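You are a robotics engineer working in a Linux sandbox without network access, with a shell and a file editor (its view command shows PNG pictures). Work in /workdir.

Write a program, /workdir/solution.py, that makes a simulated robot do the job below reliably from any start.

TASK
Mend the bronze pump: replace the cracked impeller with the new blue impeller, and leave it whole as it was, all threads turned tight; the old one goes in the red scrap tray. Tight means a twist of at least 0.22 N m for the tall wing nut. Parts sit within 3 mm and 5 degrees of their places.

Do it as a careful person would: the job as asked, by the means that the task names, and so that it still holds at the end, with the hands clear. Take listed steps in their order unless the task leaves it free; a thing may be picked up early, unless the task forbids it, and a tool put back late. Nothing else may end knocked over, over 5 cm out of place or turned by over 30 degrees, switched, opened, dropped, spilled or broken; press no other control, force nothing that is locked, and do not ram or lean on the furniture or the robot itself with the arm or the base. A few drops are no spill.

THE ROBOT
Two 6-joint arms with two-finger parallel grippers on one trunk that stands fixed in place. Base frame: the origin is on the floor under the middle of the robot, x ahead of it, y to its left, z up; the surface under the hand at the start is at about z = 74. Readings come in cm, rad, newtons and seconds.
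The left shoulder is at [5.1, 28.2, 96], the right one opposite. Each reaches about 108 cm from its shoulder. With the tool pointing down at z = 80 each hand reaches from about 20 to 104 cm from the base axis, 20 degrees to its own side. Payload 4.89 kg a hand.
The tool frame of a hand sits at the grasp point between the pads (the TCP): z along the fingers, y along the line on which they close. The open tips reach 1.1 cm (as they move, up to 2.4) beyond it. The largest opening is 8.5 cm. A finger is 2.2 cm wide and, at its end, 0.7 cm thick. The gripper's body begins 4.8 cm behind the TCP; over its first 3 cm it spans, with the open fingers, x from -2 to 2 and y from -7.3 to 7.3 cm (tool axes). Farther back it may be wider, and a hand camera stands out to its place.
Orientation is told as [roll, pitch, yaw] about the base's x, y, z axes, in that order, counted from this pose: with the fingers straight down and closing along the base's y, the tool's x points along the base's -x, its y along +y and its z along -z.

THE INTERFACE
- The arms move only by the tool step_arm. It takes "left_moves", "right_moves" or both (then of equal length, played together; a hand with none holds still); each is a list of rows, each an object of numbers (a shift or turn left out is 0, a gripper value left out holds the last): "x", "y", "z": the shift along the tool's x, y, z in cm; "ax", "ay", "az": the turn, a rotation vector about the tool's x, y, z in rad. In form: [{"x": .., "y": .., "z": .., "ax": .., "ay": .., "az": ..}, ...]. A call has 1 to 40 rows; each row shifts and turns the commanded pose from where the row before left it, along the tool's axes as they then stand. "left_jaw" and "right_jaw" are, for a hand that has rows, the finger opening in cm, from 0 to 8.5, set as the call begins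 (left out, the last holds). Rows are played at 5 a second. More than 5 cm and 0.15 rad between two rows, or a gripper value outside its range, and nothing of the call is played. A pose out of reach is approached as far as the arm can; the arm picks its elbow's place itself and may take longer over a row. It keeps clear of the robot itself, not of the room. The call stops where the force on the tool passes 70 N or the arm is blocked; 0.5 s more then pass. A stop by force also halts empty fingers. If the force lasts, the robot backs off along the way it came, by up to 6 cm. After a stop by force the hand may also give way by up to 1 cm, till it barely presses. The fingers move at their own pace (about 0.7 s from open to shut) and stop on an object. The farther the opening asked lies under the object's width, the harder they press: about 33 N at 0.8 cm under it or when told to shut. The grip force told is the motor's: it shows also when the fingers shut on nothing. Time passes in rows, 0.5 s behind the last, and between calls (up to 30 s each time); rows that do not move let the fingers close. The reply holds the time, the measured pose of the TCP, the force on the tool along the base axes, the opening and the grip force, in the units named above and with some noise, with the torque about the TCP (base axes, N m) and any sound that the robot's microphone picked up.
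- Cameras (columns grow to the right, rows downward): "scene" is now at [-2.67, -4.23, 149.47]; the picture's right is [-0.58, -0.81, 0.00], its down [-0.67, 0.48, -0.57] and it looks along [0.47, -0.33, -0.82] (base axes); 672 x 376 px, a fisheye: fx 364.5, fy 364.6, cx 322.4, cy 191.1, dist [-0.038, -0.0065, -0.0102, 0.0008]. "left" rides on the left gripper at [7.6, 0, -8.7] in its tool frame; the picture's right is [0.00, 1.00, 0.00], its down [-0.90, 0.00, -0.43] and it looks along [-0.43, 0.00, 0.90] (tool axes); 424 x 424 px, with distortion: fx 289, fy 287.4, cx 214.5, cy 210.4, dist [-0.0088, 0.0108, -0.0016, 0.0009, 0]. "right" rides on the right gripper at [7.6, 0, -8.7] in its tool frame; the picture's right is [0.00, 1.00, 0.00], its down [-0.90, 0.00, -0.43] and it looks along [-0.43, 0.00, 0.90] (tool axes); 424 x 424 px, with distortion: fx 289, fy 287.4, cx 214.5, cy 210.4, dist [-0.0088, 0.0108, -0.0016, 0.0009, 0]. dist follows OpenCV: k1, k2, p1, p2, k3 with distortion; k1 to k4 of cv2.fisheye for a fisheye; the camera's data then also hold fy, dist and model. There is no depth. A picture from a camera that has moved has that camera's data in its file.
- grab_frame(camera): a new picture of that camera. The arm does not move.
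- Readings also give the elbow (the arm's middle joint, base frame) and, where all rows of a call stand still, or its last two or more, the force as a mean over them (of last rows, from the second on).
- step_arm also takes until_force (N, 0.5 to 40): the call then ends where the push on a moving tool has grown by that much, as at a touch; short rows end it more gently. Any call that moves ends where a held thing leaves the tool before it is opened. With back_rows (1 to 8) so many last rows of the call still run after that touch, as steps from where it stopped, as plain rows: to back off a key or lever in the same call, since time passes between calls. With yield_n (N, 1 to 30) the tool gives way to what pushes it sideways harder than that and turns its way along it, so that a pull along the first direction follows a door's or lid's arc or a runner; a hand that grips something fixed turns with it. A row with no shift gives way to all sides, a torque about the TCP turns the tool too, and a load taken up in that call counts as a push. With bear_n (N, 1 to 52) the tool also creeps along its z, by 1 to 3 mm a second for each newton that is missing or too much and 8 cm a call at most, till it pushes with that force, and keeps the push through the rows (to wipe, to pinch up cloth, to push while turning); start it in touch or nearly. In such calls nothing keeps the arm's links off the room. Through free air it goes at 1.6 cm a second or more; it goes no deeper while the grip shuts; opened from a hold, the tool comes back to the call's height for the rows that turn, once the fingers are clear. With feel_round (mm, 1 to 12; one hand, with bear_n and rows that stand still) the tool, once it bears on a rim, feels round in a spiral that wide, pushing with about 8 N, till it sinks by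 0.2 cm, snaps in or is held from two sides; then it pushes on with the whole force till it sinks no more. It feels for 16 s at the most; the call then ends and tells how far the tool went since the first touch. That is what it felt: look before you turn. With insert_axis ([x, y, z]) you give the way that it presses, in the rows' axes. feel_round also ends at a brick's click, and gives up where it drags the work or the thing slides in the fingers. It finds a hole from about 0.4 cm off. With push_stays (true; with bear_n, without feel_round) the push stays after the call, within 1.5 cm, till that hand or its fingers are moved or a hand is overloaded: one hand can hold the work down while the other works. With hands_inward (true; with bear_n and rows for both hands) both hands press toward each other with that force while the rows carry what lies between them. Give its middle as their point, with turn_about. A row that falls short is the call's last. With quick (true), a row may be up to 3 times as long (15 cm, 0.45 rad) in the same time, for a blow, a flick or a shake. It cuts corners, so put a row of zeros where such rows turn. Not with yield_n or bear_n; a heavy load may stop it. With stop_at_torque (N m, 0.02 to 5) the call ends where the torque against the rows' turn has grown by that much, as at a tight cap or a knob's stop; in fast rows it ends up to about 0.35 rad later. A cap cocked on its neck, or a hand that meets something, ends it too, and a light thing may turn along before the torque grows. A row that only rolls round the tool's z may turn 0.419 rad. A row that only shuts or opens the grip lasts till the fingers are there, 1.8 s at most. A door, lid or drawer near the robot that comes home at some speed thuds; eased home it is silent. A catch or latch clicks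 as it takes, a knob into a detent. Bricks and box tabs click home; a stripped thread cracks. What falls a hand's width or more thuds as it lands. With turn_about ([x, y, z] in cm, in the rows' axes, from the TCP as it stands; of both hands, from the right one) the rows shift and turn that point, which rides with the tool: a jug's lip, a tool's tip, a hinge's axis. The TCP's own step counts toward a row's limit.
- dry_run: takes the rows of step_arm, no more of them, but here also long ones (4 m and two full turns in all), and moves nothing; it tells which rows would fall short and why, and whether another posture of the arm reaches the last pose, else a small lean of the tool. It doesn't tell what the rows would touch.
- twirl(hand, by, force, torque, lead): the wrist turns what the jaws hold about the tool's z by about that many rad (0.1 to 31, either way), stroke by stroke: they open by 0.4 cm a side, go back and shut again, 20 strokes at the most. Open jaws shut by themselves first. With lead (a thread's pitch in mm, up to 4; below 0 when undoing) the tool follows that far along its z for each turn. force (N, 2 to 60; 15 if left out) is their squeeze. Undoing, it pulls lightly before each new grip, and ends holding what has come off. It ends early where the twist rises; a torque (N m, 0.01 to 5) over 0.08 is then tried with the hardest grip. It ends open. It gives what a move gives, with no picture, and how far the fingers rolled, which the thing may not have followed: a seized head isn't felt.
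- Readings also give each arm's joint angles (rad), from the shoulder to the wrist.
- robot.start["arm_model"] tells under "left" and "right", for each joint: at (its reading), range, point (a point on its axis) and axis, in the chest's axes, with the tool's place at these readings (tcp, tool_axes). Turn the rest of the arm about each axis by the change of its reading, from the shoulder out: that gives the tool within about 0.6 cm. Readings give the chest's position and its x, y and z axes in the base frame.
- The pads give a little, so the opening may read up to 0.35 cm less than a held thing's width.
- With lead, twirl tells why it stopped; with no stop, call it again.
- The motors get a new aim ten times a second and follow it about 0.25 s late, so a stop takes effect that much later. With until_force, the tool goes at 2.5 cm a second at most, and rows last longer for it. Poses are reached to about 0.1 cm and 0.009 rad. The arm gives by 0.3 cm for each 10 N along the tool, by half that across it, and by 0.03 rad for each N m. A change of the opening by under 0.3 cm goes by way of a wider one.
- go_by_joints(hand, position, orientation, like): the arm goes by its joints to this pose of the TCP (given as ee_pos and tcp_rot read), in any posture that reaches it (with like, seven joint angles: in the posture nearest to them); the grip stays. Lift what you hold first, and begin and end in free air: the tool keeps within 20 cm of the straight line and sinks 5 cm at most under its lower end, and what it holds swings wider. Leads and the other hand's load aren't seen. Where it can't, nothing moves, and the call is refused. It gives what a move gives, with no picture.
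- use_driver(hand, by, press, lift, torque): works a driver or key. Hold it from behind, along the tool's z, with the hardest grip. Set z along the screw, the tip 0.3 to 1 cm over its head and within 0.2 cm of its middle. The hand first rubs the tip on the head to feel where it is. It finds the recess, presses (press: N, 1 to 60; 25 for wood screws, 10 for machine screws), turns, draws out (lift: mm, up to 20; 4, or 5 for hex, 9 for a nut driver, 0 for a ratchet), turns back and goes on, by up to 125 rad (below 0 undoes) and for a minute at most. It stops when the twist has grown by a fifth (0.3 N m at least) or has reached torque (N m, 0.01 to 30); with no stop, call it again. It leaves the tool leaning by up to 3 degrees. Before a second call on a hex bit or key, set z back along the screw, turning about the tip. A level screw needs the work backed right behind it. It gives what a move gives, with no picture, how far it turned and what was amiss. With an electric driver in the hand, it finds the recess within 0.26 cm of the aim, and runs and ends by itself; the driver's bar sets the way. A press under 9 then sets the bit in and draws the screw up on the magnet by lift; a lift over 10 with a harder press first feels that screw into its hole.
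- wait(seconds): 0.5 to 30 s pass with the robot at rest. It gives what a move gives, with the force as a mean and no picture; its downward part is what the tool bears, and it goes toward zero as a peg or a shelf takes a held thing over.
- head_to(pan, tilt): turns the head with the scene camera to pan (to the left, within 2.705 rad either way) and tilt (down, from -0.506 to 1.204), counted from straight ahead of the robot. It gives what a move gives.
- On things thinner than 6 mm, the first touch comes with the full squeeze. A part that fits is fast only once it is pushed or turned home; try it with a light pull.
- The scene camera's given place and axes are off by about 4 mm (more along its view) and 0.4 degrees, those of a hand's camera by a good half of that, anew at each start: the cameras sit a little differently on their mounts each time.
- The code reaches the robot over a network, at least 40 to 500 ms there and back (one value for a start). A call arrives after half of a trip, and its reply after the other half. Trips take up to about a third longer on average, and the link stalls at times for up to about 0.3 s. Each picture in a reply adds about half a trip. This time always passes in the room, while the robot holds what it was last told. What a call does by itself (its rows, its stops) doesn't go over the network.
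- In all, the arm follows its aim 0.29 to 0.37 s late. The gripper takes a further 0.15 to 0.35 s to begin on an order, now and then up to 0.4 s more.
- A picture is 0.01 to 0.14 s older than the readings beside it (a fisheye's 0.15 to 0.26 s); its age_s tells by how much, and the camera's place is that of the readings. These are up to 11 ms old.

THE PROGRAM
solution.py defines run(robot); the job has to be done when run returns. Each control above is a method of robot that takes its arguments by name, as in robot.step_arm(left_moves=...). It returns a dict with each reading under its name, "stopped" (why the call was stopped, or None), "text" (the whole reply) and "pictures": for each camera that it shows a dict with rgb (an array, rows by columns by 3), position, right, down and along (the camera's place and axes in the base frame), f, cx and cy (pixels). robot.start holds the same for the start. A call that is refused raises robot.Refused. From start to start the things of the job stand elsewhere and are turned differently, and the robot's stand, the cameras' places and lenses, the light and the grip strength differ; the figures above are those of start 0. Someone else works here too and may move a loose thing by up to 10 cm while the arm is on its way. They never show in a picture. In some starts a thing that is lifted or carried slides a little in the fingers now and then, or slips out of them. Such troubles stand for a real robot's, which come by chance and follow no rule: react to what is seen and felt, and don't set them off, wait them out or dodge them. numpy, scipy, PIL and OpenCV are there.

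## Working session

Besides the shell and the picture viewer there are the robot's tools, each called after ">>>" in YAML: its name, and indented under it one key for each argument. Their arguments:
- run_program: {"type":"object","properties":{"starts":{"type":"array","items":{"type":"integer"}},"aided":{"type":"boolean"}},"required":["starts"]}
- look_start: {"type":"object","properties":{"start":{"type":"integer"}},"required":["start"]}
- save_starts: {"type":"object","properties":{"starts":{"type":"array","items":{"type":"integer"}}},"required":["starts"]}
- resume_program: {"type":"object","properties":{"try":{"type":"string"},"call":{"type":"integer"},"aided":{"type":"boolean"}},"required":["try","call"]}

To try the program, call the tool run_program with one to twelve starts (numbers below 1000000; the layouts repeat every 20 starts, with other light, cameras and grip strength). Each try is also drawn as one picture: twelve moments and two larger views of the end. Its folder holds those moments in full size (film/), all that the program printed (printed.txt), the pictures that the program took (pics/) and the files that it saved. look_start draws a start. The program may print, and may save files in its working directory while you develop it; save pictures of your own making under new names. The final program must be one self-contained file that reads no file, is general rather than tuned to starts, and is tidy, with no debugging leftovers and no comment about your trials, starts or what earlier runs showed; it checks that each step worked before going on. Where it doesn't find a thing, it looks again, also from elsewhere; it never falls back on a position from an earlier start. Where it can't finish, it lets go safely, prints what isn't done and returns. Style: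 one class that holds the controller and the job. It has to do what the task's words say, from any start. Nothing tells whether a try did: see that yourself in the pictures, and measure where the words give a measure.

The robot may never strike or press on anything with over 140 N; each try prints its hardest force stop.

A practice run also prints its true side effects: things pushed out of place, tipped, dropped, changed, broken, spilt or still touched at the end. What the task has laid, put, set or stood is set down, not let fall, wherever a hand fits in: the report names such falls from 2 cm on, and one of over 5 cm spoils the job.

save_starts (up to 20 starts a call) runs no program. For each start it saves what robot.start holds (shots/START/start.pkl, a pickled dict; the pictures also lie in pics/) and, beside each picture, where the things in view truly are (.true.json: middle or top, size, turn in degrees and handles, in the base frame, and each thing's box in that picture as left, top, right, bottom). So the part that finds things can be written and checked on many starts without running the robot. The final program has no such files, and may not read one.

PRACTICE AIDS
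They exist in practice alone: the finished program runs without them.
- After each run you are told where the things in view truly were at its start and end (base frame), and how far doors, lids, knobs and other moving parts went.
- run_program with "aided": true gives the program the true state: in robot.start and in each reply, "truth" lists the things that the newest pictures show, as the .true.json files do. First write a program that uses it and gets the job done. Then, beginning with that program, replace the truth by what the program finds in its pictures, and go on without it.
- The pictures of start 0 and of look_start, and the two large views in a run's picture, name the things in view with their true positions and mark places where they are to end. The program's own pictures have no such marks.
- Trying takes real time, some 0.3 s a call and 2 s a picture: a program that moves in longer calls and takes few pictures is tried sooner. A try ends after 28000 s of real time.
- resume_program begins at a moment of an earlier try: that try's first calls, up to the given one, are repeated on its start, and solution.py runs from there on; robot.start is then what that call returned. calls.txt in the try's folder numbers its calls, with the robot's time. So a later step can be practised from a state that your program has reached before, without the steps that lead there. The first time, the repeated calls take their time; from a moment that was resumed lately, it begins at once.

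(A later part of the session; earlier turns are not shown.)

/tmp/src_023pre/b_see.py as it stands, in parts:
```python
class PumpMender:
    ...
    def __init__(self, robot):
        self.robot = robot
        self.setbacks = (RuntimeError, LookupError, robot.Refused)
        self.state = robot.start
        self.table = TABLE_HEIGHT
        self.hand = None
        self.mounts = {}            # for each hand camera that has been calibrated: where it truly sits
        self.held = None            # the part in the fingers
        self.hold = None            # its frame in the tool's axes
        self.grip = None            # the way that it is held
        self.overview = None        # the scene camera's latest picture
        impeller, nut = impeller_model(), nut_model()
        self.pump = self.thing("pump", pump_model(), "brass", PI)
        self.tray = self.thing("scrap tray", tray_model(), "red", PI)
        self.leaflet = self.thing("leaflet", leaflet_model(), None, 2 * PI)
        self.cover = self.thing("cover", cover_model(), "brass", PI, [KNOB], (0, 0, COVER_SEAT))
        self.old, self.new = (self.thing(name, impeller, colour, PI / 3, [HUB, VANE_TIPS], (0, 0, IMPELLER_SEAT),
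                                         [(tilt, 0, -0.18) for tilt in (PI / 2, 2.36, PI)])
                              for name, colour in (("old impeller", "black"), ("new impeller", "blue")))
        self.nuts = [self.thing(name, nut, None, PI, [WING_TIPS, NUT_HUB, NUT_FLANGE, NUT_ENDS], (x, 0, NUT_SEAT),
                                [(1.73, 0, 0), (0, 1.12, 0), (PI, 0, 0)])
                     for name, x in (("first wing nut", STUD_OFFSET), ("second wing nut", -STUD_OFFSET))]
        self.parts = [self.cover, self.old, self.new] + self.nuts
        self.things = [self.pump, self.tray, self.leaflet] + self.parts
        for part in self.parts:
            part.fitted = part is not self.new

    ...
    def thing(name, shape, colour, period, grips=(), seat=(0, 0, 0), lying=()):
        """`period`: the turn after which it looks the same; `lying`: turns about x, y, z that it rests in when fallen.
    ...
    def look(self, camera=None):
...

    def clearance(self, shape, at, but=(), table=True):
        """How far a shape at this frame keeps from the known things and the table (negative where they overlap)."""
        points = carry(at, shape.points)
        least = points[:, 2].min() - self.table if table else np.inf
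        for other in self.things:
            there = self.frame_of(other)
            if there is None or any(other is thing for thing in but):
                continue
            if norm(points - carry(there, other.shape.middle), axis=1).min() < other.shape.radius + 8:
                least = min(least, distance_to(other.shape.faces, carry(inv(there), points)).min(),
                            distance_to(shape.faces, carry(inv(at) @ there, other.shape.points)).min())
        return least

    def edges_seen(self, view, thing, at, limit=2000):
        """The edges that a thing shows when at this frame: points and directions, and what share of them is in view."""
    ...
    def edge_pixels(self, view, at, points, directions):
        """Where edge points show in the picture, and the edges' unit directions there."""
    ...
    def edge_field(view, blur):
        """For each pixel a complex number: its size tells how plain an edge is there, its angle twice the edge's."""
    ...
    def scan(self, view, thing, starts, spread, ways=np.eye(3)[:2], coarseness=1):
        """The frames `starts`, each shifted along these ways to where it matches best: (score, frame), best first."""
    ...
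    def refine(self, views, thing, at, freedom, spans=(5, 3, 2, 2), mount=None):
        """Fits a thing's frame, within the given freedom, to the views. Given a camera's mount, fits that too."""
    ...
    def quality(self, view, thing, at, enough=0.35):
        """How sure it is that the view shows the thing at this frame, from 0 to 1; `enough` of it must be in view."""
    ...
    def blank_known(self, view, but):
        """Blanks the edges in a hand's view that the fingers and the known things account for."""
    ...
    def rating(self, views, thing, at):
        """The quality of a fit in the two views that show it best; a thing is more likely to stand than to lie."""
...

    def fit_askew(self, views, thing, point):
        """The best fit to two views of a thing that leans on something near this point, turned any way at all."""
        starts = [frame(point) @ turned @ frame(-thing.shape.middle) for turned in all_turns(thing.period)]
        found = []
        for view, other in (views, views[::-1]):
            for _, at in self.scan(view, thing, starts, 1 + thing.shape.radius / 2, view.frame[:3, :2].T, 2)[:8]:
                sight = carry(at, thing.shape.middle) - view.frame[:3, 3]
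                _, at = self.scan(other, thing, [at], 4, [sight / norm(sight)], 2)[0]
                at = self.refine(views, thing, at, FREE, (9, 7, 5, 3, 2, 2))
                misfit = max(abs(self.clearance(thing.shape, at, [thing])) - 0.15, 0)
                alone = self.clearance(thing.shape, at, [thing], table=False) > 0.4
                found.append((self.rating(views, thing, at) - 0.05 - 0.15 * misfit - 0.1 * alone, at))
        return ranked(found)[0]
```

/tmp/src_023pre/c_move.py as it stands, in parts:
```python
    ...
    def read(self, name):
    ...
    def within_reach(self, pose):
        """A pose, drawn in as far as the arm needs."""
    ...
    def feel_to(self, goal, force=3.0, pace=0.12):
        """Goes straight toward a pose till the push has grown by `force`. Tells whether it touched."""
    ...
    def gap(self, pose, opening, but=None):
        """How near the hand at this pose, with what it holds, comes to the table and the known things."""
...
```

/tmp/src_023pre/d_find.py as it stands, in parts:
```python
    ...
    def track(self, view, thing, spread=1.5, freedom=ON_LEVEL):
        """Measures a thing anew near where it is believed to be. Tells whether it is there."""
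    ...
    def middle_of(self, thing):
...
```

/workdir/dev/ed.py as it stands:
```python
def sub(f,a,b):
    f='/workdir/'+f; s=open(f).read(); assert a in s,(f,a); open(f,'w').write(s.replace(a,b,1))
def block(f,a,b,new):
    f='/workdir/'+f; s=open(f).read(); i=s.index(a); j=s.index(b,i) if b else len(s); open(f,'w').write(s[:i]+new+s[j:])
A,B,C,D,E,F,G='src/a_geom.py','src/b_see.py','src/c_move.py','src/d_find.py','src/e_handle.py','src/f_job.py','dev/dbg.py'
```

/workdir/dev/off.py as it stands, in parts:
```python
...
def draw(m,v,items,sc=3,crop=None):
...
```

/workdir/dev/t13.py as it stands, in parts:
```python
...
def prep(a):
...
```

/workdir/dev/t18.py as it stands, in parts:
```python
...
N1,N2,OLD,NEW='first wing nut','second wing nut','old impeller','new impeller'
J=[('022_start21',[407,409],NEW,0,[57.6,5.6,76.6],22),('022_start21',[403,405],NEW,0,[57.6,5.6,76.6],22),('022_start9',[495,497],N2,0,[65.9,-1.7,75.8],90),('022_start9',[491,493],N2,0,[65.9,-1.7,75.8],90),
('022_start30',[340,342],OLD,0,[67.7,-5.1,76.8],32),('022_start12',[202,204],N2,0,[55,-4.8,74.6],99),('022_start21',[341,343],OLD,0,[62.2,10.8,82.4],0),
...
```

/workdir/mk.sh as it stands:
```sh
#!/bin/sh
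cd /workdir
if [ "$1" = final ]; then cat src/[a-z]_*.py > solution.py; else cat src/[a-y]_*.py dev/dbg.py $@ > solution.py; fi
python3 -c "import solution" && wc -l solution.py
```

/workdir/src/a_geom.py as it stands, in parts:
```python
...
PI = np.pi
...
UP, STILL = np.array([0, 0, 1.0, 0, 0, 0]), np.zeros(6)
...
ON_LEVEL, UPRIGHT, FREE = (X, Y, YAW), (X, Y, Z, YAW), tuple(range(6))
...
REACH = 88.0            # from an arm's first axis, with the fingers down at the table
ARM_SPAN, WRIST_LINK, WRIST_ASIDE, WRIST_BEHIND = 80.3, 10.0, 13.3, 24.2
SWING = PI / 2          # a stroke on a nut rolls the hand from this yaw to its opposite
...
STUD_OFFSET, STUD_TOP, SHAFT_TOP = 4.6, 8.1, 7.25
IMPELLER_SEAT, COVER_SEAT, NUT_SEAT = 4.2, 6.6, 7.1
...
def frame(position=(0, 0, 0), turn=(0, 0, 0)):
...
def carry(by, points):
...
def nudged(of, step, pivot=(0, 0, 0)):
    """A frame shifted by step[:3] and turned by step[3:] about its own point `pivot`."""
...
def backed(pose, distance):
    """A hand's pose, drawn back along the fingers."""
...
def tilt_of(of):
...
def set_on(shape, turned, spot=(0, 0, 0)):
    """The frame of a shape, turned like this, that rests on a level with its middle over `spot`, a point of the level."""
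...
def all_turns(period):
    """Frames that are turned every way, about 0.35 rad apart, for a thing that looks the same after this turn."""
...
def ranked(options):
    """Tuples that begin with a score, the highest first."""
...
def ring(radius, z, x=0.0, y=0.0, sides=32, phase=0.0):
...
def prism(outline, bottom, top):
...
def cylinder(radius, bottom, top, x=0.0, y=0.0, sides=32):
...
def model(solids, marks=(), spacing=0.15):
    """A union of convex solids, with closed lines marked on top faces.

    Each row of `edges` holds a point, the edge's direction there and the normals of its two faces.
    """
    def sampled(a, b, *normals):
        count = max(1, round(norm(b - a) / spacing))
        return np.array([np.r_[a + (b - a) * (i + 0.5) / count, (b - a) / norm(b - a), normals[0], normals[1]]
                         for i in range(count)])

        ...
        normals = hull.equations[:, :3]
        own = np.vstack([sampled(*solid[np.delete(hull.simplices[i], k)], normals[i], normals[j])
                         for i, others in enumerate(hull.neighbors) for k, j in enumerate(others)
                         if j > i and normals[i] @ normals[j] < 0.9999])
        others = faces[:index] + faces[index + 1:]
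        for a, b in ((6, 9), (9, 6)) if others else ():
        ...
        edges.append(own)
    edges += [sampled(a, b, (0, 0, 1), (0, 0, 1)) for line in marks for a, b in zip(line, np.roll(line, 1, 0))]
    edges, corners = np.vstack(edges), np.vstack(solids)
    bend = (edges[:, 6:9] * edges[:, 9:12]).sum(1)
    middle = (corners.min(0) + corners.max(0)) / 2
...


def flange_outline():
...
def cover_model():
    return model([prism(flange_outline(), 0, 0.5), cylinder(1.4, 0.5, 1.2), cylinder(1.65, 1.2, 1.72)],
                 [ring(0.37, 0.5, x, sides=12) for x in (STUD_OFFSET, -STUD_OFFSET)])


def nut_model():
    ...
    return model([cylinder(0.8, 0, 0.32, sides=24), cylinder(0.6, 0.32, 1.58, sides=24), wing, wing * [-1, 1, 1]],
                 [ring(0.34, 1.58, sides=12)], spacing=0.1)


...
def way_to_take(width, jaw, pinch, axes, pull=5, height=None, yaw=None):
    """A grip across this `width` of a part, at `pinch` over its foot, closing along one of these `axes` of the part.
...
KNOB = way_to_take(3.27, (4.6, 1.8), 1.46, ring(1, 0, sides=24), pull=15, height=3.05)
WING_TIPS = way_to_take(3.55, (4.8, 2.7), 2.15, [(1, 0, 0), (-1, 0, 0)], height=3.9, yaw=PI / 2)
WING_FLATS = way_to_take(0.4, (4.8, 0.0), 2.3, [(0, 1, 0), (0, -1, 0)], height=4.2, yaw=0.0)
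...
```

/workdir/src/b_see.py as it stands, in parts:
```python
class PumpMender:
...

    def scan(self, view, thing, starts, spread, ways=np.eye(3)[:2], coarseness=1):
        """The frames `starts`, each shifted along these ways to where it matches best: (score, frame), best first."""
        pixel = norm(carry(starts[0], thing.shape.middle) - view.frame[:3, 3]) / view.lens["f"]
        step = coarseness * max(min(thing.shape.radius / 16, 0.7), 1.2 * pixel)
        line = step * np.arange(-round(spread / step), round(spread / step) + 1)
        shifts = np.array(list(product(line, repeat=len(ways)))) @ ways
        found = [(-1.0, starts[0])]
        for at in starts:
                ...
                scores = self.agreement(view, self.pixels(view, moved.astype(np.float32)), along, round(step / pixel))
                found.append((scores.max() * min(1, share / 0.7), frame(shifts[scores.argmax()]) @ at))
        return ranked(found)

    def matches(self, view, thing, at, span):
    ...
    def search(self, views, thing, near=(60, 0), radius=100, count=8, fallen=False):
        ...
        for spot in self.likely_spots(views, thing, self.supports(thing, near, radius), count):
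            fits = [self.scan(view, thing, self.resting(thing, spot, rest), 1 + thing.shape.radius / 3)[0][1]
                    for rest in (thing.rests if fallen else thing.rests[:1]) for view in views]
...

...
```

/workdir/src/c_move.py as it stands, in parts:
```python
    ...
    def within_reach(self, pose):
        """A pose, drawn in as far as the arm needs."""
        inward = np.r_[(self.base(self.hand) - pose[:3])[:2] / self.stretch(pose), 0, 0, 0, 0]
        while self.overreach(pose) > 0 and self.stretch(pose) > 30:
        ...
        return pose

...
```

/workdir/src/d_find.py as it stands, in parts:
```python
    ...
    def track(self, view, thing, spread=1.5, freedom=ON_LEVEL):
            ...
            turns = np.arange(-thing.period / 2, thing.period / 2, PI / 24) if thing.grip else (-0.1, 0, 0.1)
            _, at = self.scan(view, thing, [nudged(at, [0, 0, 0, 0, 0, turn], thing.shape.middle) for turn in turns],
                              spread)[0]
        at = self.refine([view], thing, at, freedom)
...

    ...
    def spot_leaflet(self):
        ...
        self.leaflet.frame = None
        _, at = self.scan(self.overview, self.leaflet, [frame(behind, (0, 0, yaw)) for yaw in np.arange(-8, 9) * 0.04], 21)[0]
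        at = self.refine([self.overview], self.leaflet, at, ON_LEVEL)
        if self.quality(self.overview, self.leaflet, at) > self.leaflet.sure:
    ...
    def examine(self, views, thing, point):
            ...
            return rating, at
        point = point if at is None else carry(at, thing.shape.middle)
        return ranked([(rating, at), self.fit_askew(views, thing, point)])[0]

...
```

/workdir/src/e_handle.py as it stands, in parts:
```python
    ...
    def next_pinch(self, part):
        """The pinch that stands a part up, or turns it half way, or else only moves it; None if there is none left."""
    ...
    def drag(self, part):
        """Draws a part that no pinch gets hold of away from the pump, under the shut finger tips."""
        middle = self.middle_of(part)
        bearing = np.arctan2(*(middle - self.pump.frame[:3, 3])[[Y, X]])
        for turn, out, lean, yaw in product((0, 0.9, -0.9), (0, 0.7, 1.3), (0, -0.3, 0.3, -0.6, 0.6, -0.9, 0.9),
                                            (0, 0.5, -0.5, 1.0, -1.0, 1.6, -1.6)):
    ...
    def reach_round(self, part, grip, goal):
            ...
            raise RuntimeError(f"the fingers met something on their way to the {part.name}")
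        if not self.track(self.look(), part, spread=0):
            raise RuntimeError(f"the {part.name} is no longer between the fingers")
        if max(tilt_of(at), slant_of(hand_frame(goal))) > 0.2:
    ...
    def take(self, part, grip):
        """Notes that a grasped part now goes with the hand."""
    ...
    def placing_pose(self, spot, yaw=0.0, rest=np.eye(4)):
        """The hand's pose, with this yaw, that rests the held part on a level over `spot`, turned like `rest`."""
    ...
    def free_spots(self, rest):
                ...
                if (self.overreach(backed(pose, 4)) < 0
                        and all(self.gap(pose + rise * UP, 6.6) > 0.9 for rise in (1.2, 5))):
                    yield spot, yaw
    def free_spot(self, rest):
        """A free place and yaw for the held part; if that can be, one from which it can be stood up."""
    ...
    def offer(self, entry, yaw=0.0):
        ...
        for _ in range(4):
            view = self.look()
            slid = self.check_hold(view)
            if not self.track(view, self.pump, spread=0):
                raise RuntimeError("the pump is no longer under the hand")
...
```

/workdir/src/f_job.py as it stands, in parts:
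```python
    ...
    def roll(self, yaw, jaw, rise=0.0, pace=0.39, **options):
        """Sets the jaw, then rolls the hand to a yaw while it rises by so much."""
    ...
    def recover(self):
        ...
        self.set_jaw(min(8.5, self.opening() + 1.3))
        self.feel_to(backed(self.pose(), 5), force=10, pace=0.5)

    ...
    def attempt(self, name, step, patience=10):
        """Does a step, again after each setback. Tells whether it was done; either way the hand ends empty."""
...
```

View /workdir/pics/m1.png

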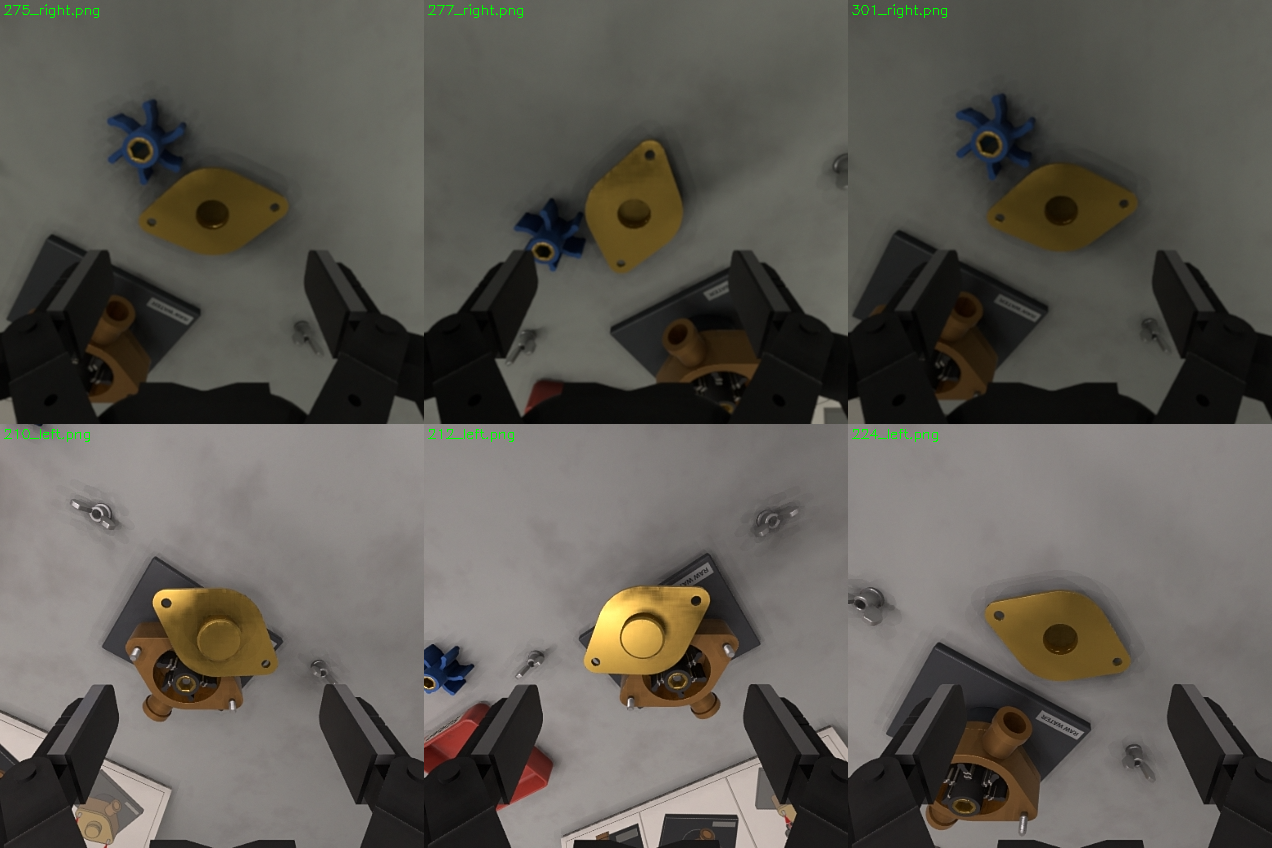

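```bash
cd /workdir && python3 - <<'EOF'
exec(open('dev/ed.py').read())
sub(A,'with closed lines marked on top faces.','with closed lines marked on its top faces and on its foot (at z = 0).')
sub(A,'''    edges += [sampled(a, b, (0, 0, 1), (0, 0, 1)) for line in marks for a, b in zip(line, np.roll(line, 1, 0))]
''','''    for line in marks:
        normal = (0, 0, 1 if line[0, Z] else -1)
        edges += [sampled(a, b, normal, normal) for a, b in zip(line, np.roll(line, 1, 0))]
''')
sub(A,'''    return model([prism(flange_outline(), 0, 0.5), cylinder(1.4, 0.5, 1.2), cylinder(1.65, 1.2, 1.72)],
                 [ring(0.37, 0.5, x, sides=12) for x in (STUD_OFFSET, -STUD_OFFSET)])''','''    holes = [ring(0.37, z, x, sides=12) for x in (STUD_OFFSET, -STUD_OFFSET) for z in (0, 0.5)]
    return model([prism(flange_outline(), 0, 0.5), cylinder(1.4, 0.5, 1.2), cylinder(1.65, 1.2, 1.72)],
                 holes + [ring(1.25, 0)])''')
sub(A,'[ring(0.34, 1.58, sides=12)], spacing=0.1)','[ring(0.34, z, sides=12) for z in (0, 1.58)], spacing=0.1)')
sub(A,'WING_TIPS = ','COVER_RIM = way_to_take(7.2, (8.5, 5.8), 0.25, [(0, 1, 0), (0, -1, 0)], pull=15)\nWING_TIPS = ')
sub(B,'''PI, [KNOB], (0, 0, COVER_SEAT))''','''PI, [KNOB, COVER_RIM], (0, 0, COVER_SEAT),
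                                [(0, 1.25, 0), (PI, 0, 0)])''')
block(B,'    def fit_askew(',None,'''    def fit_askew(self, views, thing, guess):
        """The best fit to two views of a thing that leans on something near this frame, turned any way at all."""
        point, starts = carry(guess, thing.shape.middle), [guess]
        turned = [frame(point) @ turn @ frame(-thing.shape.middle) for turn in all_turns(thing.period)]
        for view, other in (views, views[::-1]):
            for _, at in self.scan(view, thing, turned, 1 + thing.shape.radius / 2, view.frame[:3, :2].T, 2)[:8]:
                sight = carry(at, thing.shape.middle) - view.frame[:3, 3]
                starts.append(self.scan(other, thing, [at], 4, [sight / norm(sight)], 2)[0][1])
        found = []
        for at in starts:
            at = self.refine(views, thing, at, FREE, (9, 7, 5, 3, 2, 2))
            misfit = max(abs(self.clearance(thing.shape, at, [thing])) - 0.15, 0)
            alone = self.clearance(thing.shape, at, [thing], table=False) > 0.4
            found.append((self.rating(views, thing, at) - 0.05 - 0.15 * misfit - 0.1 * alone, at))
        return ranked(found)[0]
''')
sub(D,'''        point = point if at is None else carry(at, thing.shape.middle)
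        return ranked([(rating, at), self.fit_askew(views, thing, point)])[0]''','''        guess = frame(point - thing.shape.middle) if at is None else at
        return ranked([(rating, at), self.fit_askew(views, thing, guess)])[0]''')
sub(E,'''        if not self.track(self.look(), part, spread=0):
            raise RuntimeError(f"the {part.name} is no longer between''','''        view = self.look()
        if self.edges_seen(view, part, at)[2] > 0.25 and not self.track(view, part, spread=0):
            raise RuntimeError(f"the {part.name} is no longer between''')
sub(A,'ARM_SPAN, ','NEAREST = 34.0          # the least x for a hand on its way: nearer, it comes up against the robot itself\nARM_SPAN, ')
sub(C,'''        """A pose, drawn in as far as the arm needs."""
''','''        """A pose, kept off the robot's body and drawn in as far as the arm needs."""
        pose = np.r_[max(pose[X], NEAREST), pose[1:]]
''')
sub(F,'self.feel_to(backed(self.pose(), 5), force=10','self.feel_to(self.within_reach(backed(self.pose(), 5)), force=10')
sub(E,'''        """Draws a part that no pinch gets hold of away from the pump, under the shut finger tips."""
        middle = self.middle_of(part)
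        bearing = np.arctan2(*(middle - self.pump.frame[:3, 3])[[Y, X]])
''','''        """Draws a part that no pinch gets hold of away from what hems it in, under the shut finger tips."""
        middle = self.middle_of(part)
        room, nearest = min(((self.clearance(part.shape, part.frame, self.all_but(other), table=False), other)
                             for other in self.things if other is not part), key=lambda option: option[0])
        if room > 3:
            raise RuntimeError(f"the fingers find no hold on the {part.name}")
        bearing = np.arctan2(*(middle - self.middle_of(nearest))[[Y, X]])
''')
sub(B,'    def clearance(','''    def all_but(self, thing):
        return [other for other in self.things if other is not thing]

    def clearance(''')
EOF
cat > dev/t19.py <<'EOF'
exec(open("dev/t18.py").read().split("J=[")[0])
J=[('023_start10',[66,68],N1,0,[60.9,14.8,75.9],157),('023_start10',[78,80],N1,0,[60.9,14.8,75.9],157),('023_start10',[92,94],N1,0,[60.9,14.8,75.9],157),
('023_start12',[235,237],'cover',0,[46.5,11.2,74.9],180),('023_start1',[173,175],'cover',0,[56.9,13.9,81.4],7),('023_start1',[186,188],'cover',0,[50,13.9,74.9],180)]
exec("def three"+open("dev/t18.py").read().split("def three")[1])
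EOF
OMP_NUM_THREADS=1 python3 dev/t19.py
```

```text
023_start10 68 true tilt 157: 0.23 err 2.6 tilt 64 cpu 22
023_start10 80 true tilt 157: 0.23 err 3.3 tilt 64 cpu 24
023_start10 94 true tilt 157: 0.19 err 2.6 tilt 64 cpu 21
023_start12 237 true tilt 180: 0.90 err 0.1 tilt 180 cpu 2
023_start1 175 true tilt 7: 0.59 err 0.2 tilt 0 far: 0.60 err 0.2 tilt 0 | 0.21 err 5.9 tilt 0 | 0.12 err 8.5 tilt 0 cpu 25
023_start1 188 true tilt 180: 0.91 err 0.1 tilt 180 cpu 2
```

```bash
cd /workdir && cat > dev/t20.py <<'EOF'
exec(open("dev/t18.py").read().split("J=[")[0])
ims=[]
for a in [('023_start10',[66,68],N1,0,[60.9,14.8,75.9],157),('023_start10',[78,80],N1,0,[60.9,14.8,75.9],157),('022_start9',[495,497],N2,0,[65.9,-1.7,75.8],90)]:
    run,calls,name,q0,truth,tilt=a
    m,th,views,near,far=prep(a)
    for v in views: m.blank_known(v,th)
    res=[]
    for yaw in np.arange(0,2*PI,0.15):
        for spin in np.arange(0,PI,0.15):
            at=frame(truth)@frame(turn=Rotation.from_euler('ZXZ',(yaw,np.radians(tilt),spin)).as_rotvec())@frame(-th.shape.middle)
            c=m.clearance(th.shape,at,[th])
            if abs(c)<0.2: res.append((m.rating(views,th,at),c,at))
    res=ranked(res)[:6]
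    out=[]
    for q,c,at in res:
        b=m.refine(views,th,at,FREE,(3,2,2)); out.append((m.rating(views,th,b),b)); print(run,f'{q:.2f} c {c:.2f} -> {out[-1][0]:.2f} c {m.clearance(th.shape,b,[th]):.2f} err {norm(carry(b,th.shape.middle)-truth):.2f} tilt {np.degrees(tilt_of(b)):.0f}',[round(m.quality(v,th,b,0.8),2) for v in views],[round(m.edges_seen(v,th,b)[2],2) for v in views])
    at=ranked(out)[0][1]
    for v in views:
        ims.append(draw(m,v,[(th,at)],4,45))
        P,Dd,_=m.edges_seen(v,th,at); uv,_=m.edge_pixels(v,at,P,Dd); c=np.clip(uv.mean(0),45,v.size-45).astype(int)
        f=np.abs(m.edge_field(v,1))[1:-1,1:-1][c[1]-45:c[1]+45,c[0]-45:c[0]+45]
        ims.append(cv2.cvtColor(cv2.resize((f*255).astype(np.uint8),None,fx=4,fy=4,interpolation=cv2.INTER_NEAREST),cv2.COLOR_GRAY2BGR))
cv2.imwrite('pics/m1.png',np.vstack([np.hstack(ims[i:i+4]) for i in range(0,len(ims),4)]))
EOF
OMP_NUM_THREADS=1 python3 dev/t20.py
```

```text
023_start10 0.24 c -0.03 -> 0.29 c 0.01 err 0.09 tilt 158 [np.float64(0.32), np.float64(0.32)] [0.7, 0.79]
023_start10 0.22 c -0.02 -> 0.29 c 0.01 err 0.09 tilt 158 [np.float64(0.32), np.float64(0.32)] [0.7, 0.79]
023_start10 0.20 c -0.10 -> 0.20 c -0.12 err 0.13 tilt 157 [np.float64(0.18), np.float64(0.27)] [0.74, 0.89]
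023_start10 0.20 c 0.03 -> 0.20 c -0.11 err 0.12 tilt 157 [np.float64(0.21), np.float64(0.25)] [0.75, 0.89]
023_start10 0.18 c -0.02 -> 0.29 c 0.01 err 0.09 tilt 158 [np.float64(0.32), np.float64(0.32)] [0.7, 0.79]
023_start10 0.18 c 0.01 -> 0.29 c 0.01 err 0.09 tilt 158 [np.float64(0.32), np.float64(0.31)] [0.7, 0.79]
023_start10 0.12 c -0.19 -> 0.19 c -0.06 err 0.22 tilt 160 [np.float64(0.44), np.float64(0.0)] [0.78, 0.34]
023_start10 0.12 c -0.11 -> 0.20 c -0.06 err 0.21 tilt 161 [np.float64(0.47), np.float64(0.0)] [0.79, 0.34]
023_start10 0.11 c -0.02 -> 0.15 c -0.05 err 0.13 tilt 160 [np.float64(0.36), np.float64(0.0)] [0.97, 0.29]
023_start10 0.11 c 0.01 -> 0.15 c -0.10 err 0.18 tilt 159 [np.float64(0.36), np.float64(0.0)] [0.97, 0.3]
023_start10 0.10 c 0.04 -> 0.18 c -0.01 err 0.10 tilt 161 [np.float64(0.41), np.float64(0.0)] [0.93, 0.33]
023_start10 0.10 c -0.02 -> 0.15 c -0.09 err 0.17 tilt 159 [np.float64(0.36), np.float64(0.0)] [0.97, 0.29]
022_start9 0.22 c -0.02 -> 0.27 c 0.10 err 0.15 tilt 91 [np.float64(0.32), np.float64(0.25)] [1.0, 1.0]
022_start9 0.19 c -0.03 -> 0.21 c -0.11 err 0.13 tilt 92 [np.float64(0.27), np.float64(0.18)] [1.0, 1.0]
022_start9 0.17 c -0.01 -> 0.17 c 0.06 err 0.09 tilt 89 [np.float64(0.19), np.float64(0.18)] [1.0, 1.0]
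022_start9 0.15 c -0.02 -> 0.26 c 0.08 err 0.14 tilt 90 [np.float64(0.32), np.float64(0.24)] [1.0, 1.0]
022_start9 0.14 c -0.01 -> 0.16 c 0.08 err 0.09 tilt 88 [np.float64(0.18), np.float64(0.17)] [1.0, 1.0]
022_start9 0.14 c -0.03 -> 0.15 c 0.07 err 0.14 tilt 89 [np.float64(0.17), np.float64(0.15)] [1.0, 1.0]
```

View /workdir/pics/m1.png

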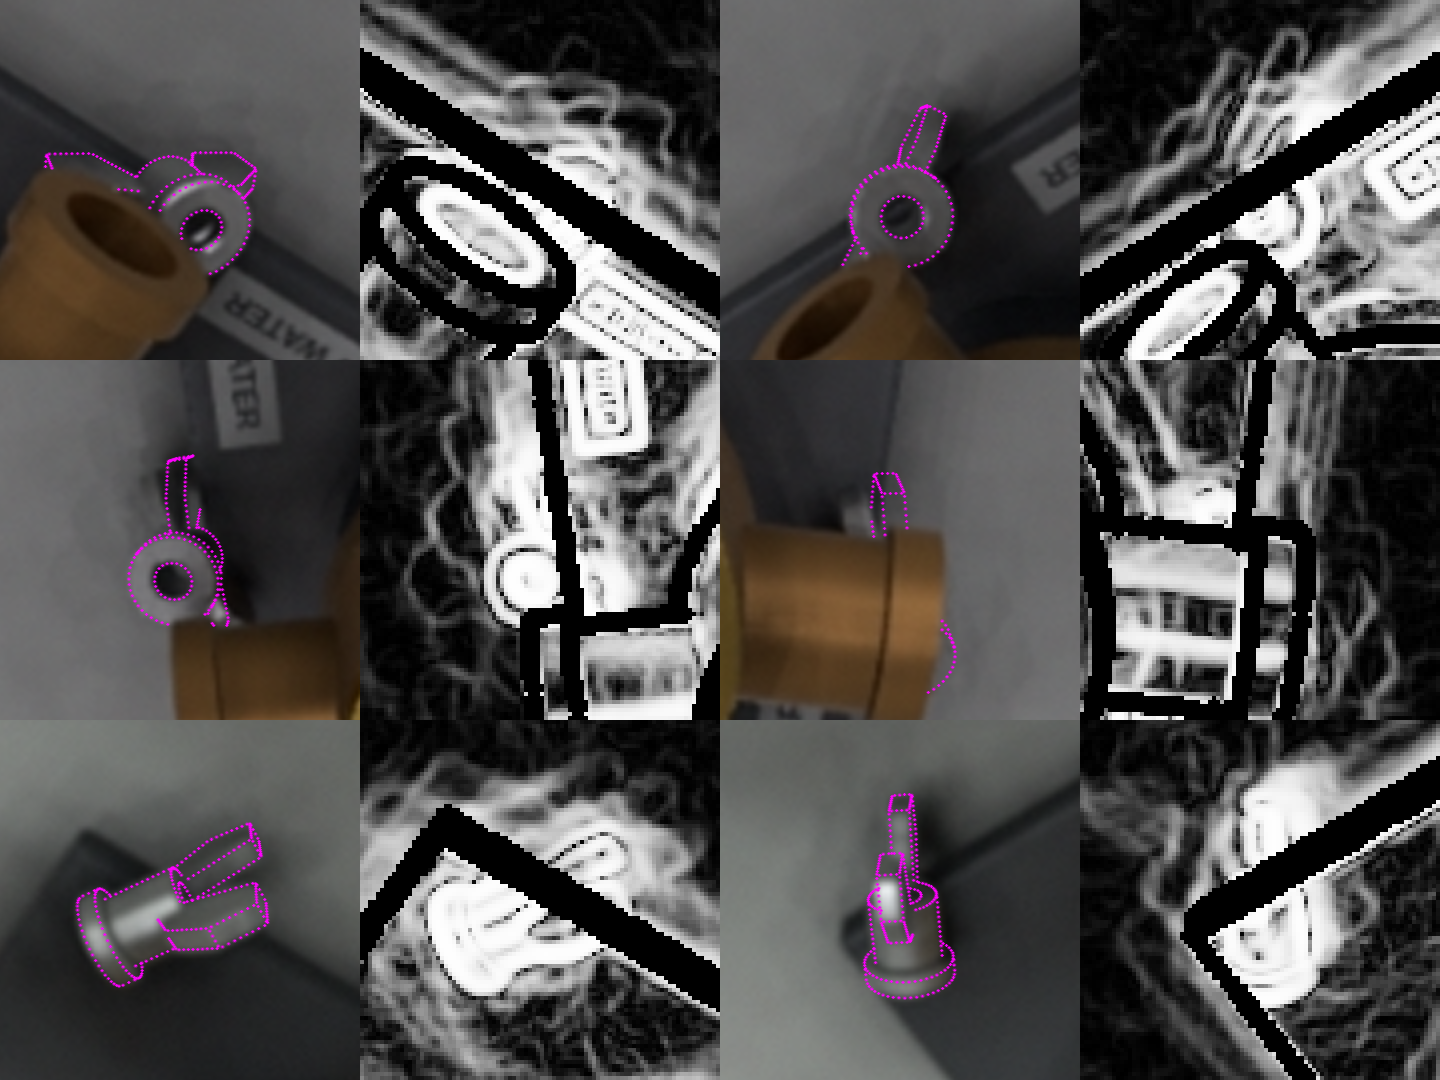

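```bash
cd /workdir && sed -i "s/('023_start10',\[84,86\],N1,0,\[0,0,0\],0),//" dev/t21.py && time OMP_NUM_THREADS=1 python3 dev/t21.py "1.5,20,(6,4,3,2,2)" 2>&1 | tail -n +5
```

```text
23_9 67 true NEG: level 0.18 err 101.7 tilt 64 | askew 0.19 err 101.8 tilt 88 cpu 41
23_1 175 far true 7: level 0.79 err 0.2 tilt 0 | askew 0.77 err 0.1 tilt 8 cpu 28
22_21 409 true 22: level 0.24 err 0.9 tilt 0 | askew 0.76 err 0.1 tilt 21 cpu 14
22_21 405 far true 22: level 0.27 err 1.0 tilt 0 | askew 0.68 err 0.1 tilt 22 cpu 19
22_9 497 true 90: level 0.19 err 1.2 tilt 0 | askew 0.31 err 0.2 tilt 90 cpu 41
22_9 493 far true 90: level 0.22 err 0.6 tilt 0 | askew 0.16 err 0.8 tilt 16 cpu 29
22_30 342 far true 32: level 0.14 err 2.1 tilt 90 | askew 0.36 err 0.2 tilt 34 cpu 16
22_12 204 true 99: level 0.44 err 0.1 tilt 99 | askew 0.43 err 0.2 tilt 110 cpu 35
22_21 343 far true 0: level 0.57 err 0.1 tilt 0 | askew 0.52 err 0.1 tilt 0 cpu 19
21_14 151 true 58: level 0.19 err 0.8 tilt 0 | askew 0.46 err 0.1 tilt 58 cpu 39
21_3 68 true 86: level 0.37 err 0.4 tilt 99 | askew 0.56 err 0.1 tilt 85 cpu 41
21_12 70 true 87: level 0.31 err 0.3 tilt 99 | askew 0.52 err 0.0 tilt 87 cpu 34
21_9 192 true NEG: level 0.16 err 101.3 tilt 99 | askew 0.17 err 101.8 tilt 17 cpu 32
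21_5 232 true NEG: level 0.05 err 101.8 tilt 0 | askew -0.05 err 100.2 tilt 139 cpu 69
21_5 180 true NEG: level 0.20 err 94.1 tilt 99 | askew 0.22 err 93.7 tilt 104 cpu 34
real	5m42.309s
user	9m49.177s
sys	1m0.863s
```

```bash
cd /workdir && python3 - <<'EOF'
exec(open('dev/ed.py').read())
sub(B,'shape.radius / BL','shape.radius / 1.5'); sub(B,'[:NC]','[:20]'); sub(B,'FREE, SP)','FREE, (6, 4, 3, 2, 2))')
sub(B,''', spread, ways=np.eye(3)[:2], coarseness=1):
        """The frames `starts`, each shifted along these ways to where it matches best: (score, frame), best first."""''',''', spread):
        """The one of the frames `starts`, shifted on its level by up to `spread`, that matches the view best."""''')
sub(B,'step = coarseness * max(','step = max(')
sub(B,'np.array(list(product(line, repeat=len(ways)))) @ ways','np.array(list(product(line, line, [0])))')
sub(B,'''frame(shifts[scores.argmax()]) @ at))
        return ranked(found)
''','''frame(shifts[scores.argmax()]) @ at))
        return ranked(found)[0][1]
''')
sub(B,'1 + thing.shape.radius / 3)[0][1]','1 + thing.shape.radius / 3)')
sub(D,'''            _, at = self.scan(view, thing, [nudged(at, [0, 0, 0, 0, 0, turn], thing.shape.middle) for turn in turns],
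                              spread)[0]''','''            starts = [nudged(at, [0, 0, 0, 0, 0, turn], thing.shape.middle) for turn in turns]
            at = self.scan(view, thing, starts, spread)''')
sub(D,'''        _, at = self.scan(self.overview, self.leaflet, [frame(behind, (0, 0, yaw)) for yaw in np.arange(-8, 9) * 0.04], 21)[0]
''','''        at = self.scan(self.overview, self.leaflet, [frame(behind, (0, 0, k * 0.04)) for k in range(-8, 9)], 21)
''')
EOF
grep -n "scan(" src/*.py; cat dev/res.py dev/x1.py; cat dev/t16.py | head -30
```

```text
src/b_see.py:180:    def scan(self, view, thing, starts, spread):
src/b_see.py:345:            fits = [self.scan(view, thing, self.resting(thing, spot, rest), 1 + thing.shape.radius / 3)
src/d_find.py:18:            at = self.scan(view, thing, starts, spread)
src/d_find.py:47:        at = self.scan(self.overview, self.leaflet, [frame(behind, (0, 0, k * 0.04)) for k in range(-8, 9)], 21)
# res.py run call > dev/_res.py : belief state as a literal, for resume_program
import sys,pickle,base64
snap=pickle.load(open(f'runs/{sys.argv[1]}/snap.pkl','rb'))[int(sys.argv[2])]
st=pickle.load(open('shots/0/start.pkl','rb'))
import numpy as np
L=lambda a: None if a is None else np.asarray(a).tolist()
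print('SNAP=',repr(dict(table=float(snap['table']),hand=snap['hand'],mounts={k:L(v) for k,v in snap['mounts'].items()},things=[(L(f),L(s),fi) for f,s,fi in snap['things']])))
print('''
def restore(robot):
    d=Dbg(robot); d.table=SNAP['table']; d.hand=SNAP['hand']; d.mounts={k:np.array(v) for k,v in SNAP['mounts'].items()}
    for t,(f,s,fi) in zip(d.things,SNAP['things']): t.frame,t.seat,t.fitted=(None if f is None else np.array(f)),np.array(s),fi
    if 'arm_model' not in robot.start: d.base=lambda h: np.array([6.0,42.0 if h=='left' else -42.0,96.0])
    d.n=%d; d.overview=d.look('scene')
    return d
def run(robot):
    d=restore(robot)
    try: job(d)
    except Exception: d.log(traceback.format_exc()); print(traceback.format_exc()[-600:])
    print('t',d.state['t'],'calls',d.n)
'''%int(sys.argv[2]))
def job(d):
    for nut in d.nuts: nut.frame[2,3]=d.table
    offs=iter([(0.25,0.2),(-0.25,0.2),(0.3,0.15),(-0.1,0.4)]+[(0,0)]*10)
    old=d.offer
    def offer(*a):
        g=old(*a); o=np.r_[next(offs),0,0,0,0]; d.move(d.pose()+o); return g+o
    d.offer=offer
    d.attempt('imp',partial(d.seat,d.new,SHAFT_TOP),tries=1)
    d.attempt('cov',partial(d.seat,d.cover,STUD_TOP),tries=1)
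    for nut in d.nuts:
        d.attempt('start',partial(d.start_thread,nut),tries=1); d.leave_nut(); d.locate(nut)
    d.withdraw()
exec(open('dev/t10.py').read().split("def trial")[0])
class Got(Exception): pass
def tr(goal,jaw=None): raise Got(goal)
m.travel=tr
def trial(a):
    pi,ri,n,R=a; part=m.parts[pi]; rest=part.rests[ri]; rng=np.random.default_rng(ri); out=[]; part.fitted=False
    for _ in range(n):
        at,xy,onp=place(part,rest,rng,R); part.frame=at
        if m.upright_grasp(part) is None and m.best_pinch(part,m.better_rests(part,at)+[at]) is None:
            t0=time.time()
            try: m.drag(part)
            except Got as g: r=g.args[0][3:].round(1).tolist()
            except RuntimeError: r=None
            out.append((xy.round(1).tolist(),r,round(time.time()-t0)))
    part.frame=None; part.fitted=True; return part.name,round(float(tilt_of(rest)),2),out
with Pool(2) as p:
    for r in p.imap(trial,[(3,i,50,9) for i in (0,1,5,6)]+[(2,i,12,11) for i in range(4)]+[(0,0,10,14)]): print(*r,flush=True)
```

```bash
cd /workdir && sed -n 1,25p dev/t10.py; cat > dev/t22.py <<'EOF'
exec(open('dev/t10.py').read().split("def trial")[0])
part=m.cover; part.fitted=False
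m.overview=SimpleNamespace(fields={1:np.zeros((378,674))},colours={'a':np.zeros((376,672),bool)},size=np.array([672,376]),frame=frame((0,0,150),(PI,0,0)),lens=dict(dist=[0]*4,model='fisheye',f=300,fy=300,cx=300,cy=180))
P=m.pump.frame[:3,3]; print(P,m.hand)
for off in [(-16,3),(-12,-8),(0,15)]:
  for yaw in np.arange(0,PI,0.35):
    part.frame=set_on(part.shape,frame(turn=(0,0,yaw))@part.rests[2],P+[*off,0]); t0=time.time()
    r=m.next_pinch(part); x=''
    if r:
        m.pose=lambda:r[1]; m.take(part,r[0])
        try: s,y=m.free_spot(r[2]); x=m.placing_pose(s,y,r[2]).round(2)
        except RuntimeError as e: x=e
        m.held=None
    print(off,round(yaw,2),r and (r[0].width,r[1].round(2).tolist(),round(tilt_of(r[2]),2)),x,round(time.time()-t0))
EOF
OMP_NUM_THREADS=1 python3 dev/t22.py
```

```text
exec(open('dev/off.py').read())
from multiprocessing import Pool
m=mk(); m.hand='right'; m.pose=lambda:np.array([60,0,90,0,0,0.]); m.opening=lambda:5
m.pump.frame=frame((66.7,4,74),(0,0,-PI/2)); m.tray.frame=frame((67.7,-23.5,74),(0,0,-PI/2)); m.leaflet.frame=frame((90,4,74))
from collections import Counter
def place(part,rest,rng,R):
    while True:
        xy=rng.uniform(-R,R,2); turned=frame(turn=(0,0,rng.uniform(-PI,PI)))@rest
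        at=set_on(part.shape,turned,np.r_[xy+[66.7,4],74.001]); onp=0
        if m.clearance(part.shape,at,[part])<-0.01:
            at=frame((0,0,0.8))@at; onp=1
            if m.clearance(part.shape,at,[part])<-0.01 or not(abs(xy[0])<5.5 and abs(xy[1])<7.5): continue
        return at,xy,onp
def trial(a):
    pi,ri,n,R=a; part=m.parts[pi]; rest=part.rests[ri]; rng=np.random.default_rng(ri)
    C=Counter(); T=[]; bad=[]; part.fitted=False
    while sum(C.values())<n:
        at,xy,onp=place(part,rest,rng,R); part.frame=at; t0=time.time()
        if m.upright_grasp(part) is not None: k='std'
        else:
            try: g,p,r=m.best_pinch(part,m.better_rests(part,at)+[at]); k=f'{g.width}->{tilt_of(r):.1f}'
            except TypeError: k='none'; bad.append(xy.round(1).tolist())
        C[k+(' plate' if onp else '')]+=1; T.append(time.time()-t0)
    part.frame=None; part.fitted=True; return part.name,round(float(tilt_of(rest)),2),dict(sorted(C.items())),'cpu',round(max(T),1),bad
if __name__=='__main__':
[66.7  4.  74. ] right
(-16, 3) 0.0 (7.2, [50.23, 7.0, 77.06, 0.0, -0.88, 0.0], np.float64(1.25)) [49.13  9.74 79.34  0.    1.01  1.6 ] 0
(-16, 3) 0.35 (7.2, [50.26, 6.84, 77.06, 0.0, -0.88, 0.35], np.float64(1.25)) [49.13  9.74 79.34 -0.    1.01  1.6 ] 0
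(-16, 3) 0.7 (7.2, [50.34, 6.7, 77.06, 0.0, -0.88, 0.7], np.float64(1.25)) [49.13  9.74 79.34 -0.    1.01  1.6 ] 0
(-16, 3) 1.05 (7.2, [50.47, 6.59, 77.06, -0.0, -0.88, 1.05], np.float64(1.25)) [49.13  9.74 79.34  0.    1.01  1.6 ] 0
(-16, 3) 1.4 (7.2, [50.58, 6.28, 75.98, 0.0, 0.96, -1.74], np.float64(1.25)) [47.9   7.5  79.93 -0.   -0.93 -0.  ] 0
(-16, 3) 1.75 (7.2, [50.83, 6.28, 75.98, -0.0, 0.96, -1.39], np.float64(1.25)) [47.9   7.5  79.93  0.   -0.93 -0.  ] 0
(-16, 3) 2.1 (7.2, [50.46, 7.4, 77.06, 0.0, -0.88, -1.04], np.float64(1.25)) [49.13  9.74 79.34  0.    1.01  1.6 ] 0
(-16, 3) 2.45 (7.2, [50.34, 7.3, 77.06, 0.0, -0.88, -0.69], np.float64(1.25)) [49.13  9.74 79.34  0.    1.01  1.6 ] 0
(-16, 3) 2.8 (7.2, [50.26, 7.16, 77.06, 0.0, -0.88, -0.34], np.float64(1.25)) [49.13  9.74 79.34  0.    1.01  1.6 ] 0
(-12, -8) 0.0 (7.2, [54.23, -4.0, 77.06, 0.0, -0.88, 0.0], np.float64(1.25)) [54.26 -8.11 79.34  0.    1.01 -0.8 ] 0
(-12, -8) 0.35 (7.2, [54.26, -4.16, 77.06, 0.0, -0.88, 0.35], np.float64(1.25)) [54.26 -8.11 79.34 -0.    1.01 -0.8 ] 0
(-12, -8) 0.7 (7.2, [54.34, -4.3, 77.06, 0.0, -0.88, 0.7], np.float64(1.25)) [54.26 -8.11 79.34 -0.    1.01 -0.8 ] 0
(-12, -8) 1.05 (7.2, [54.47, -4.41, 77.06, -0.0, -0.88, 1.05], np.float64(1.25)) [54.26 -8.11 79.34 -0.    1.01 -0.8 ] 0
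(-12, -8) 1.4 (7.2, [54.58, -4.72, 75.98, 0.0, 0.96, -1.74], np.float64(1.25)) [51.4  -6.5  79.93 -0.   -0.93 -0.  ] 0
(-12, -8) 1.75 (7.2, [54.83, -4.72, 75.98, -0.0, 0.96, -1.39], np.float64(1.25)) [51.4  -6.5  79.93  0.   -0.93 -0.  ] 0
(-12, -8) 2.1 (7.2, [55.07, -4.63, 75.98, 0.0, 0.96, -1.04], np.float64(1.25)) [51.4  -6.5  79.93  0.   -0.93 -0.  ] 0
(-12, -8) 2.45 (7.2, [55.27, -4.47, 75.98, -0.0, 0.96, -0.69], np.float64(1.25)) [51.4  -6.5  79.93  0.   -0.93 -0.  ] 0
(-12, -8) 2.8 (7.2, [54.26, -3.84, 77.06, 0.0, -0.88, -0.34], np.float64(1.25)) [54.26 -8.11 79.34  0.    1.01 -0.8 ] 0
(0, 15) 0.0 (7.2, [66.23, 19.0, 77.06, 0.0, -0.88, 0.0], np.float64(1.25)) [59.63 19.26 79.34  0.    1.01 -1.6 ] 1
(0, 15) 0.35 (7.2, [66.26, 18.84, 77.06, 0.0, -0.88, 0.35], np.float64(1.25)) [59.63 19.26 79.34  0.    1.01 -1.6 ] 1
(0, 15) 0.7 (7.2, [66.7, 19.0, 76.37, 0.0, 0.0, 0.7], np.float64(3.14)) [59.7  21.5  76.37  0.    0.    0.  ] 0
(0, 15) 1.05 (7.2, [66.7, 19.0, 76.37, 0.0, 0.0, 1.05], np.float64(3.14)) [59.7  21.5  76.37 -0.    0.    0.  ] 0
(0, 15) 1.4 (7.2, [66.7, 19.0, 76.37, 0.0, 0.0, -1.74], np.float64(3.14)) [59.7  21.5  76.37  0.    0.   -0.  ] 1
(0, 15) 1.75 (7.2, [66.7, 19.0, 76.37, 0.0, 0.0, -1.39], np.float64(3.14)) [59.7  21.5  76.37  0.    0.    0.  ] 1
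(0, 15) 2.1 (7.2, [66.7, 19.0, 76.37, 0.0, 0.0, -1.04], np.float64(3.14)) [59.7  21.5  76.37  0.    0.   -0.  ] 0
(0, 15) 2.45 (7.2, [66.34, 19.3, 77.06, 0.0, -0.88, -0.69], np.float64(1.25)) [59.63 19.26 79.34  0.    1.01 -1.6 ] 1
(0, 15) 2.8 (7.2, [66.26, 19.16, 77.06, 0.0, -0.88, -0.34], np.float64(1.25)) [59.63 19.26 79.34  0.    1.01 -1.6 ] 1
```

```bash
cd /workdir && python3 - <<'EOF'
exec(open('dev/ed.py').read())
sub(E,'self.gap(pose + rise * UP, 6.6) > 0.9','self.gap(pose + rise * UP, max(6.6, self.grip.open)) > 0.9')
EOF
python3 dev/res.py 023_start12 227 > dev/_res.py; cat > dev/x4.py <<'EOF'
def job(d):
    d.cover.astray=True
    d.attempt('cov',partial(d.take_off,d.cover),patience=3)
EOF
./mk.sh dev/_res.py dev/x4.py
```

```text
1517 solution.py
```

>>> resume_program:
  try: "023_start12"
  call: 227
  aided: true

```text
start 12: the program ran to its end; ended at 641 s after 49 calls; force stops 0; side effects: none; picture: runs/024_start12/film.png
truly, at the start (base frame, cm): blue impeller middle [44.9, 4.9, 75.8], turned 139.0 degrees; brass cover middle [61.7, 9.0, 81.5], turned -90.0 degrees; tall wing nut middle [61.7, 13.6, 82.5], turned -90.0 degrees; tall wing nut middle [61.7, 4.4, 82.5], turned -90.0 degrees; red scrap tray top [66.2, -11.0, 74.4], turned 43.0 degrees; red scrap tray middle [66.2, -11.0, 75.6], turned 43.0 degrees; blue towel middle [62.7, -37.8, 75.5], its own corners [[64.5, -31.0, 74.2], [67.7, -38.8, 74.1], [61.1, -46.6, 74.1], [50.4, -40.2, 74.1]], 27% lying open; bronze pump body middle [61.7, 9.0, 78.0], turned -90.0 degrees; leaflet middle [88.4, 4.4, 87.3], turned -86.0 degrees
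truly, at the end (base frame, cm): blue impeller middle [44.6, 4.7, 75.8], turned 137.0 degrees; brass cover middle [34.7, 13.0, 74.9], turned -180.0 degrees; tall wing nut middle [52.6, 26.0, 75.4], turned 90.0 degrees; tall wing nut middle [52.5, -6.0, 75.4], turned 90.0 degrees; cracked impeller middle [61.7, 9.0, 80.0], turned -90.0 degrees; red scrap tray top [66.2, -11.0, 74.4], turned 43.0 degrees; bronze pump body middle [61.7, 9.0, 78.0], turned -90.0 degrees; red scrap tray middle [66.2, -11.0, 75.6], turned 43.0 degrees
t 641.3 calls 276
```

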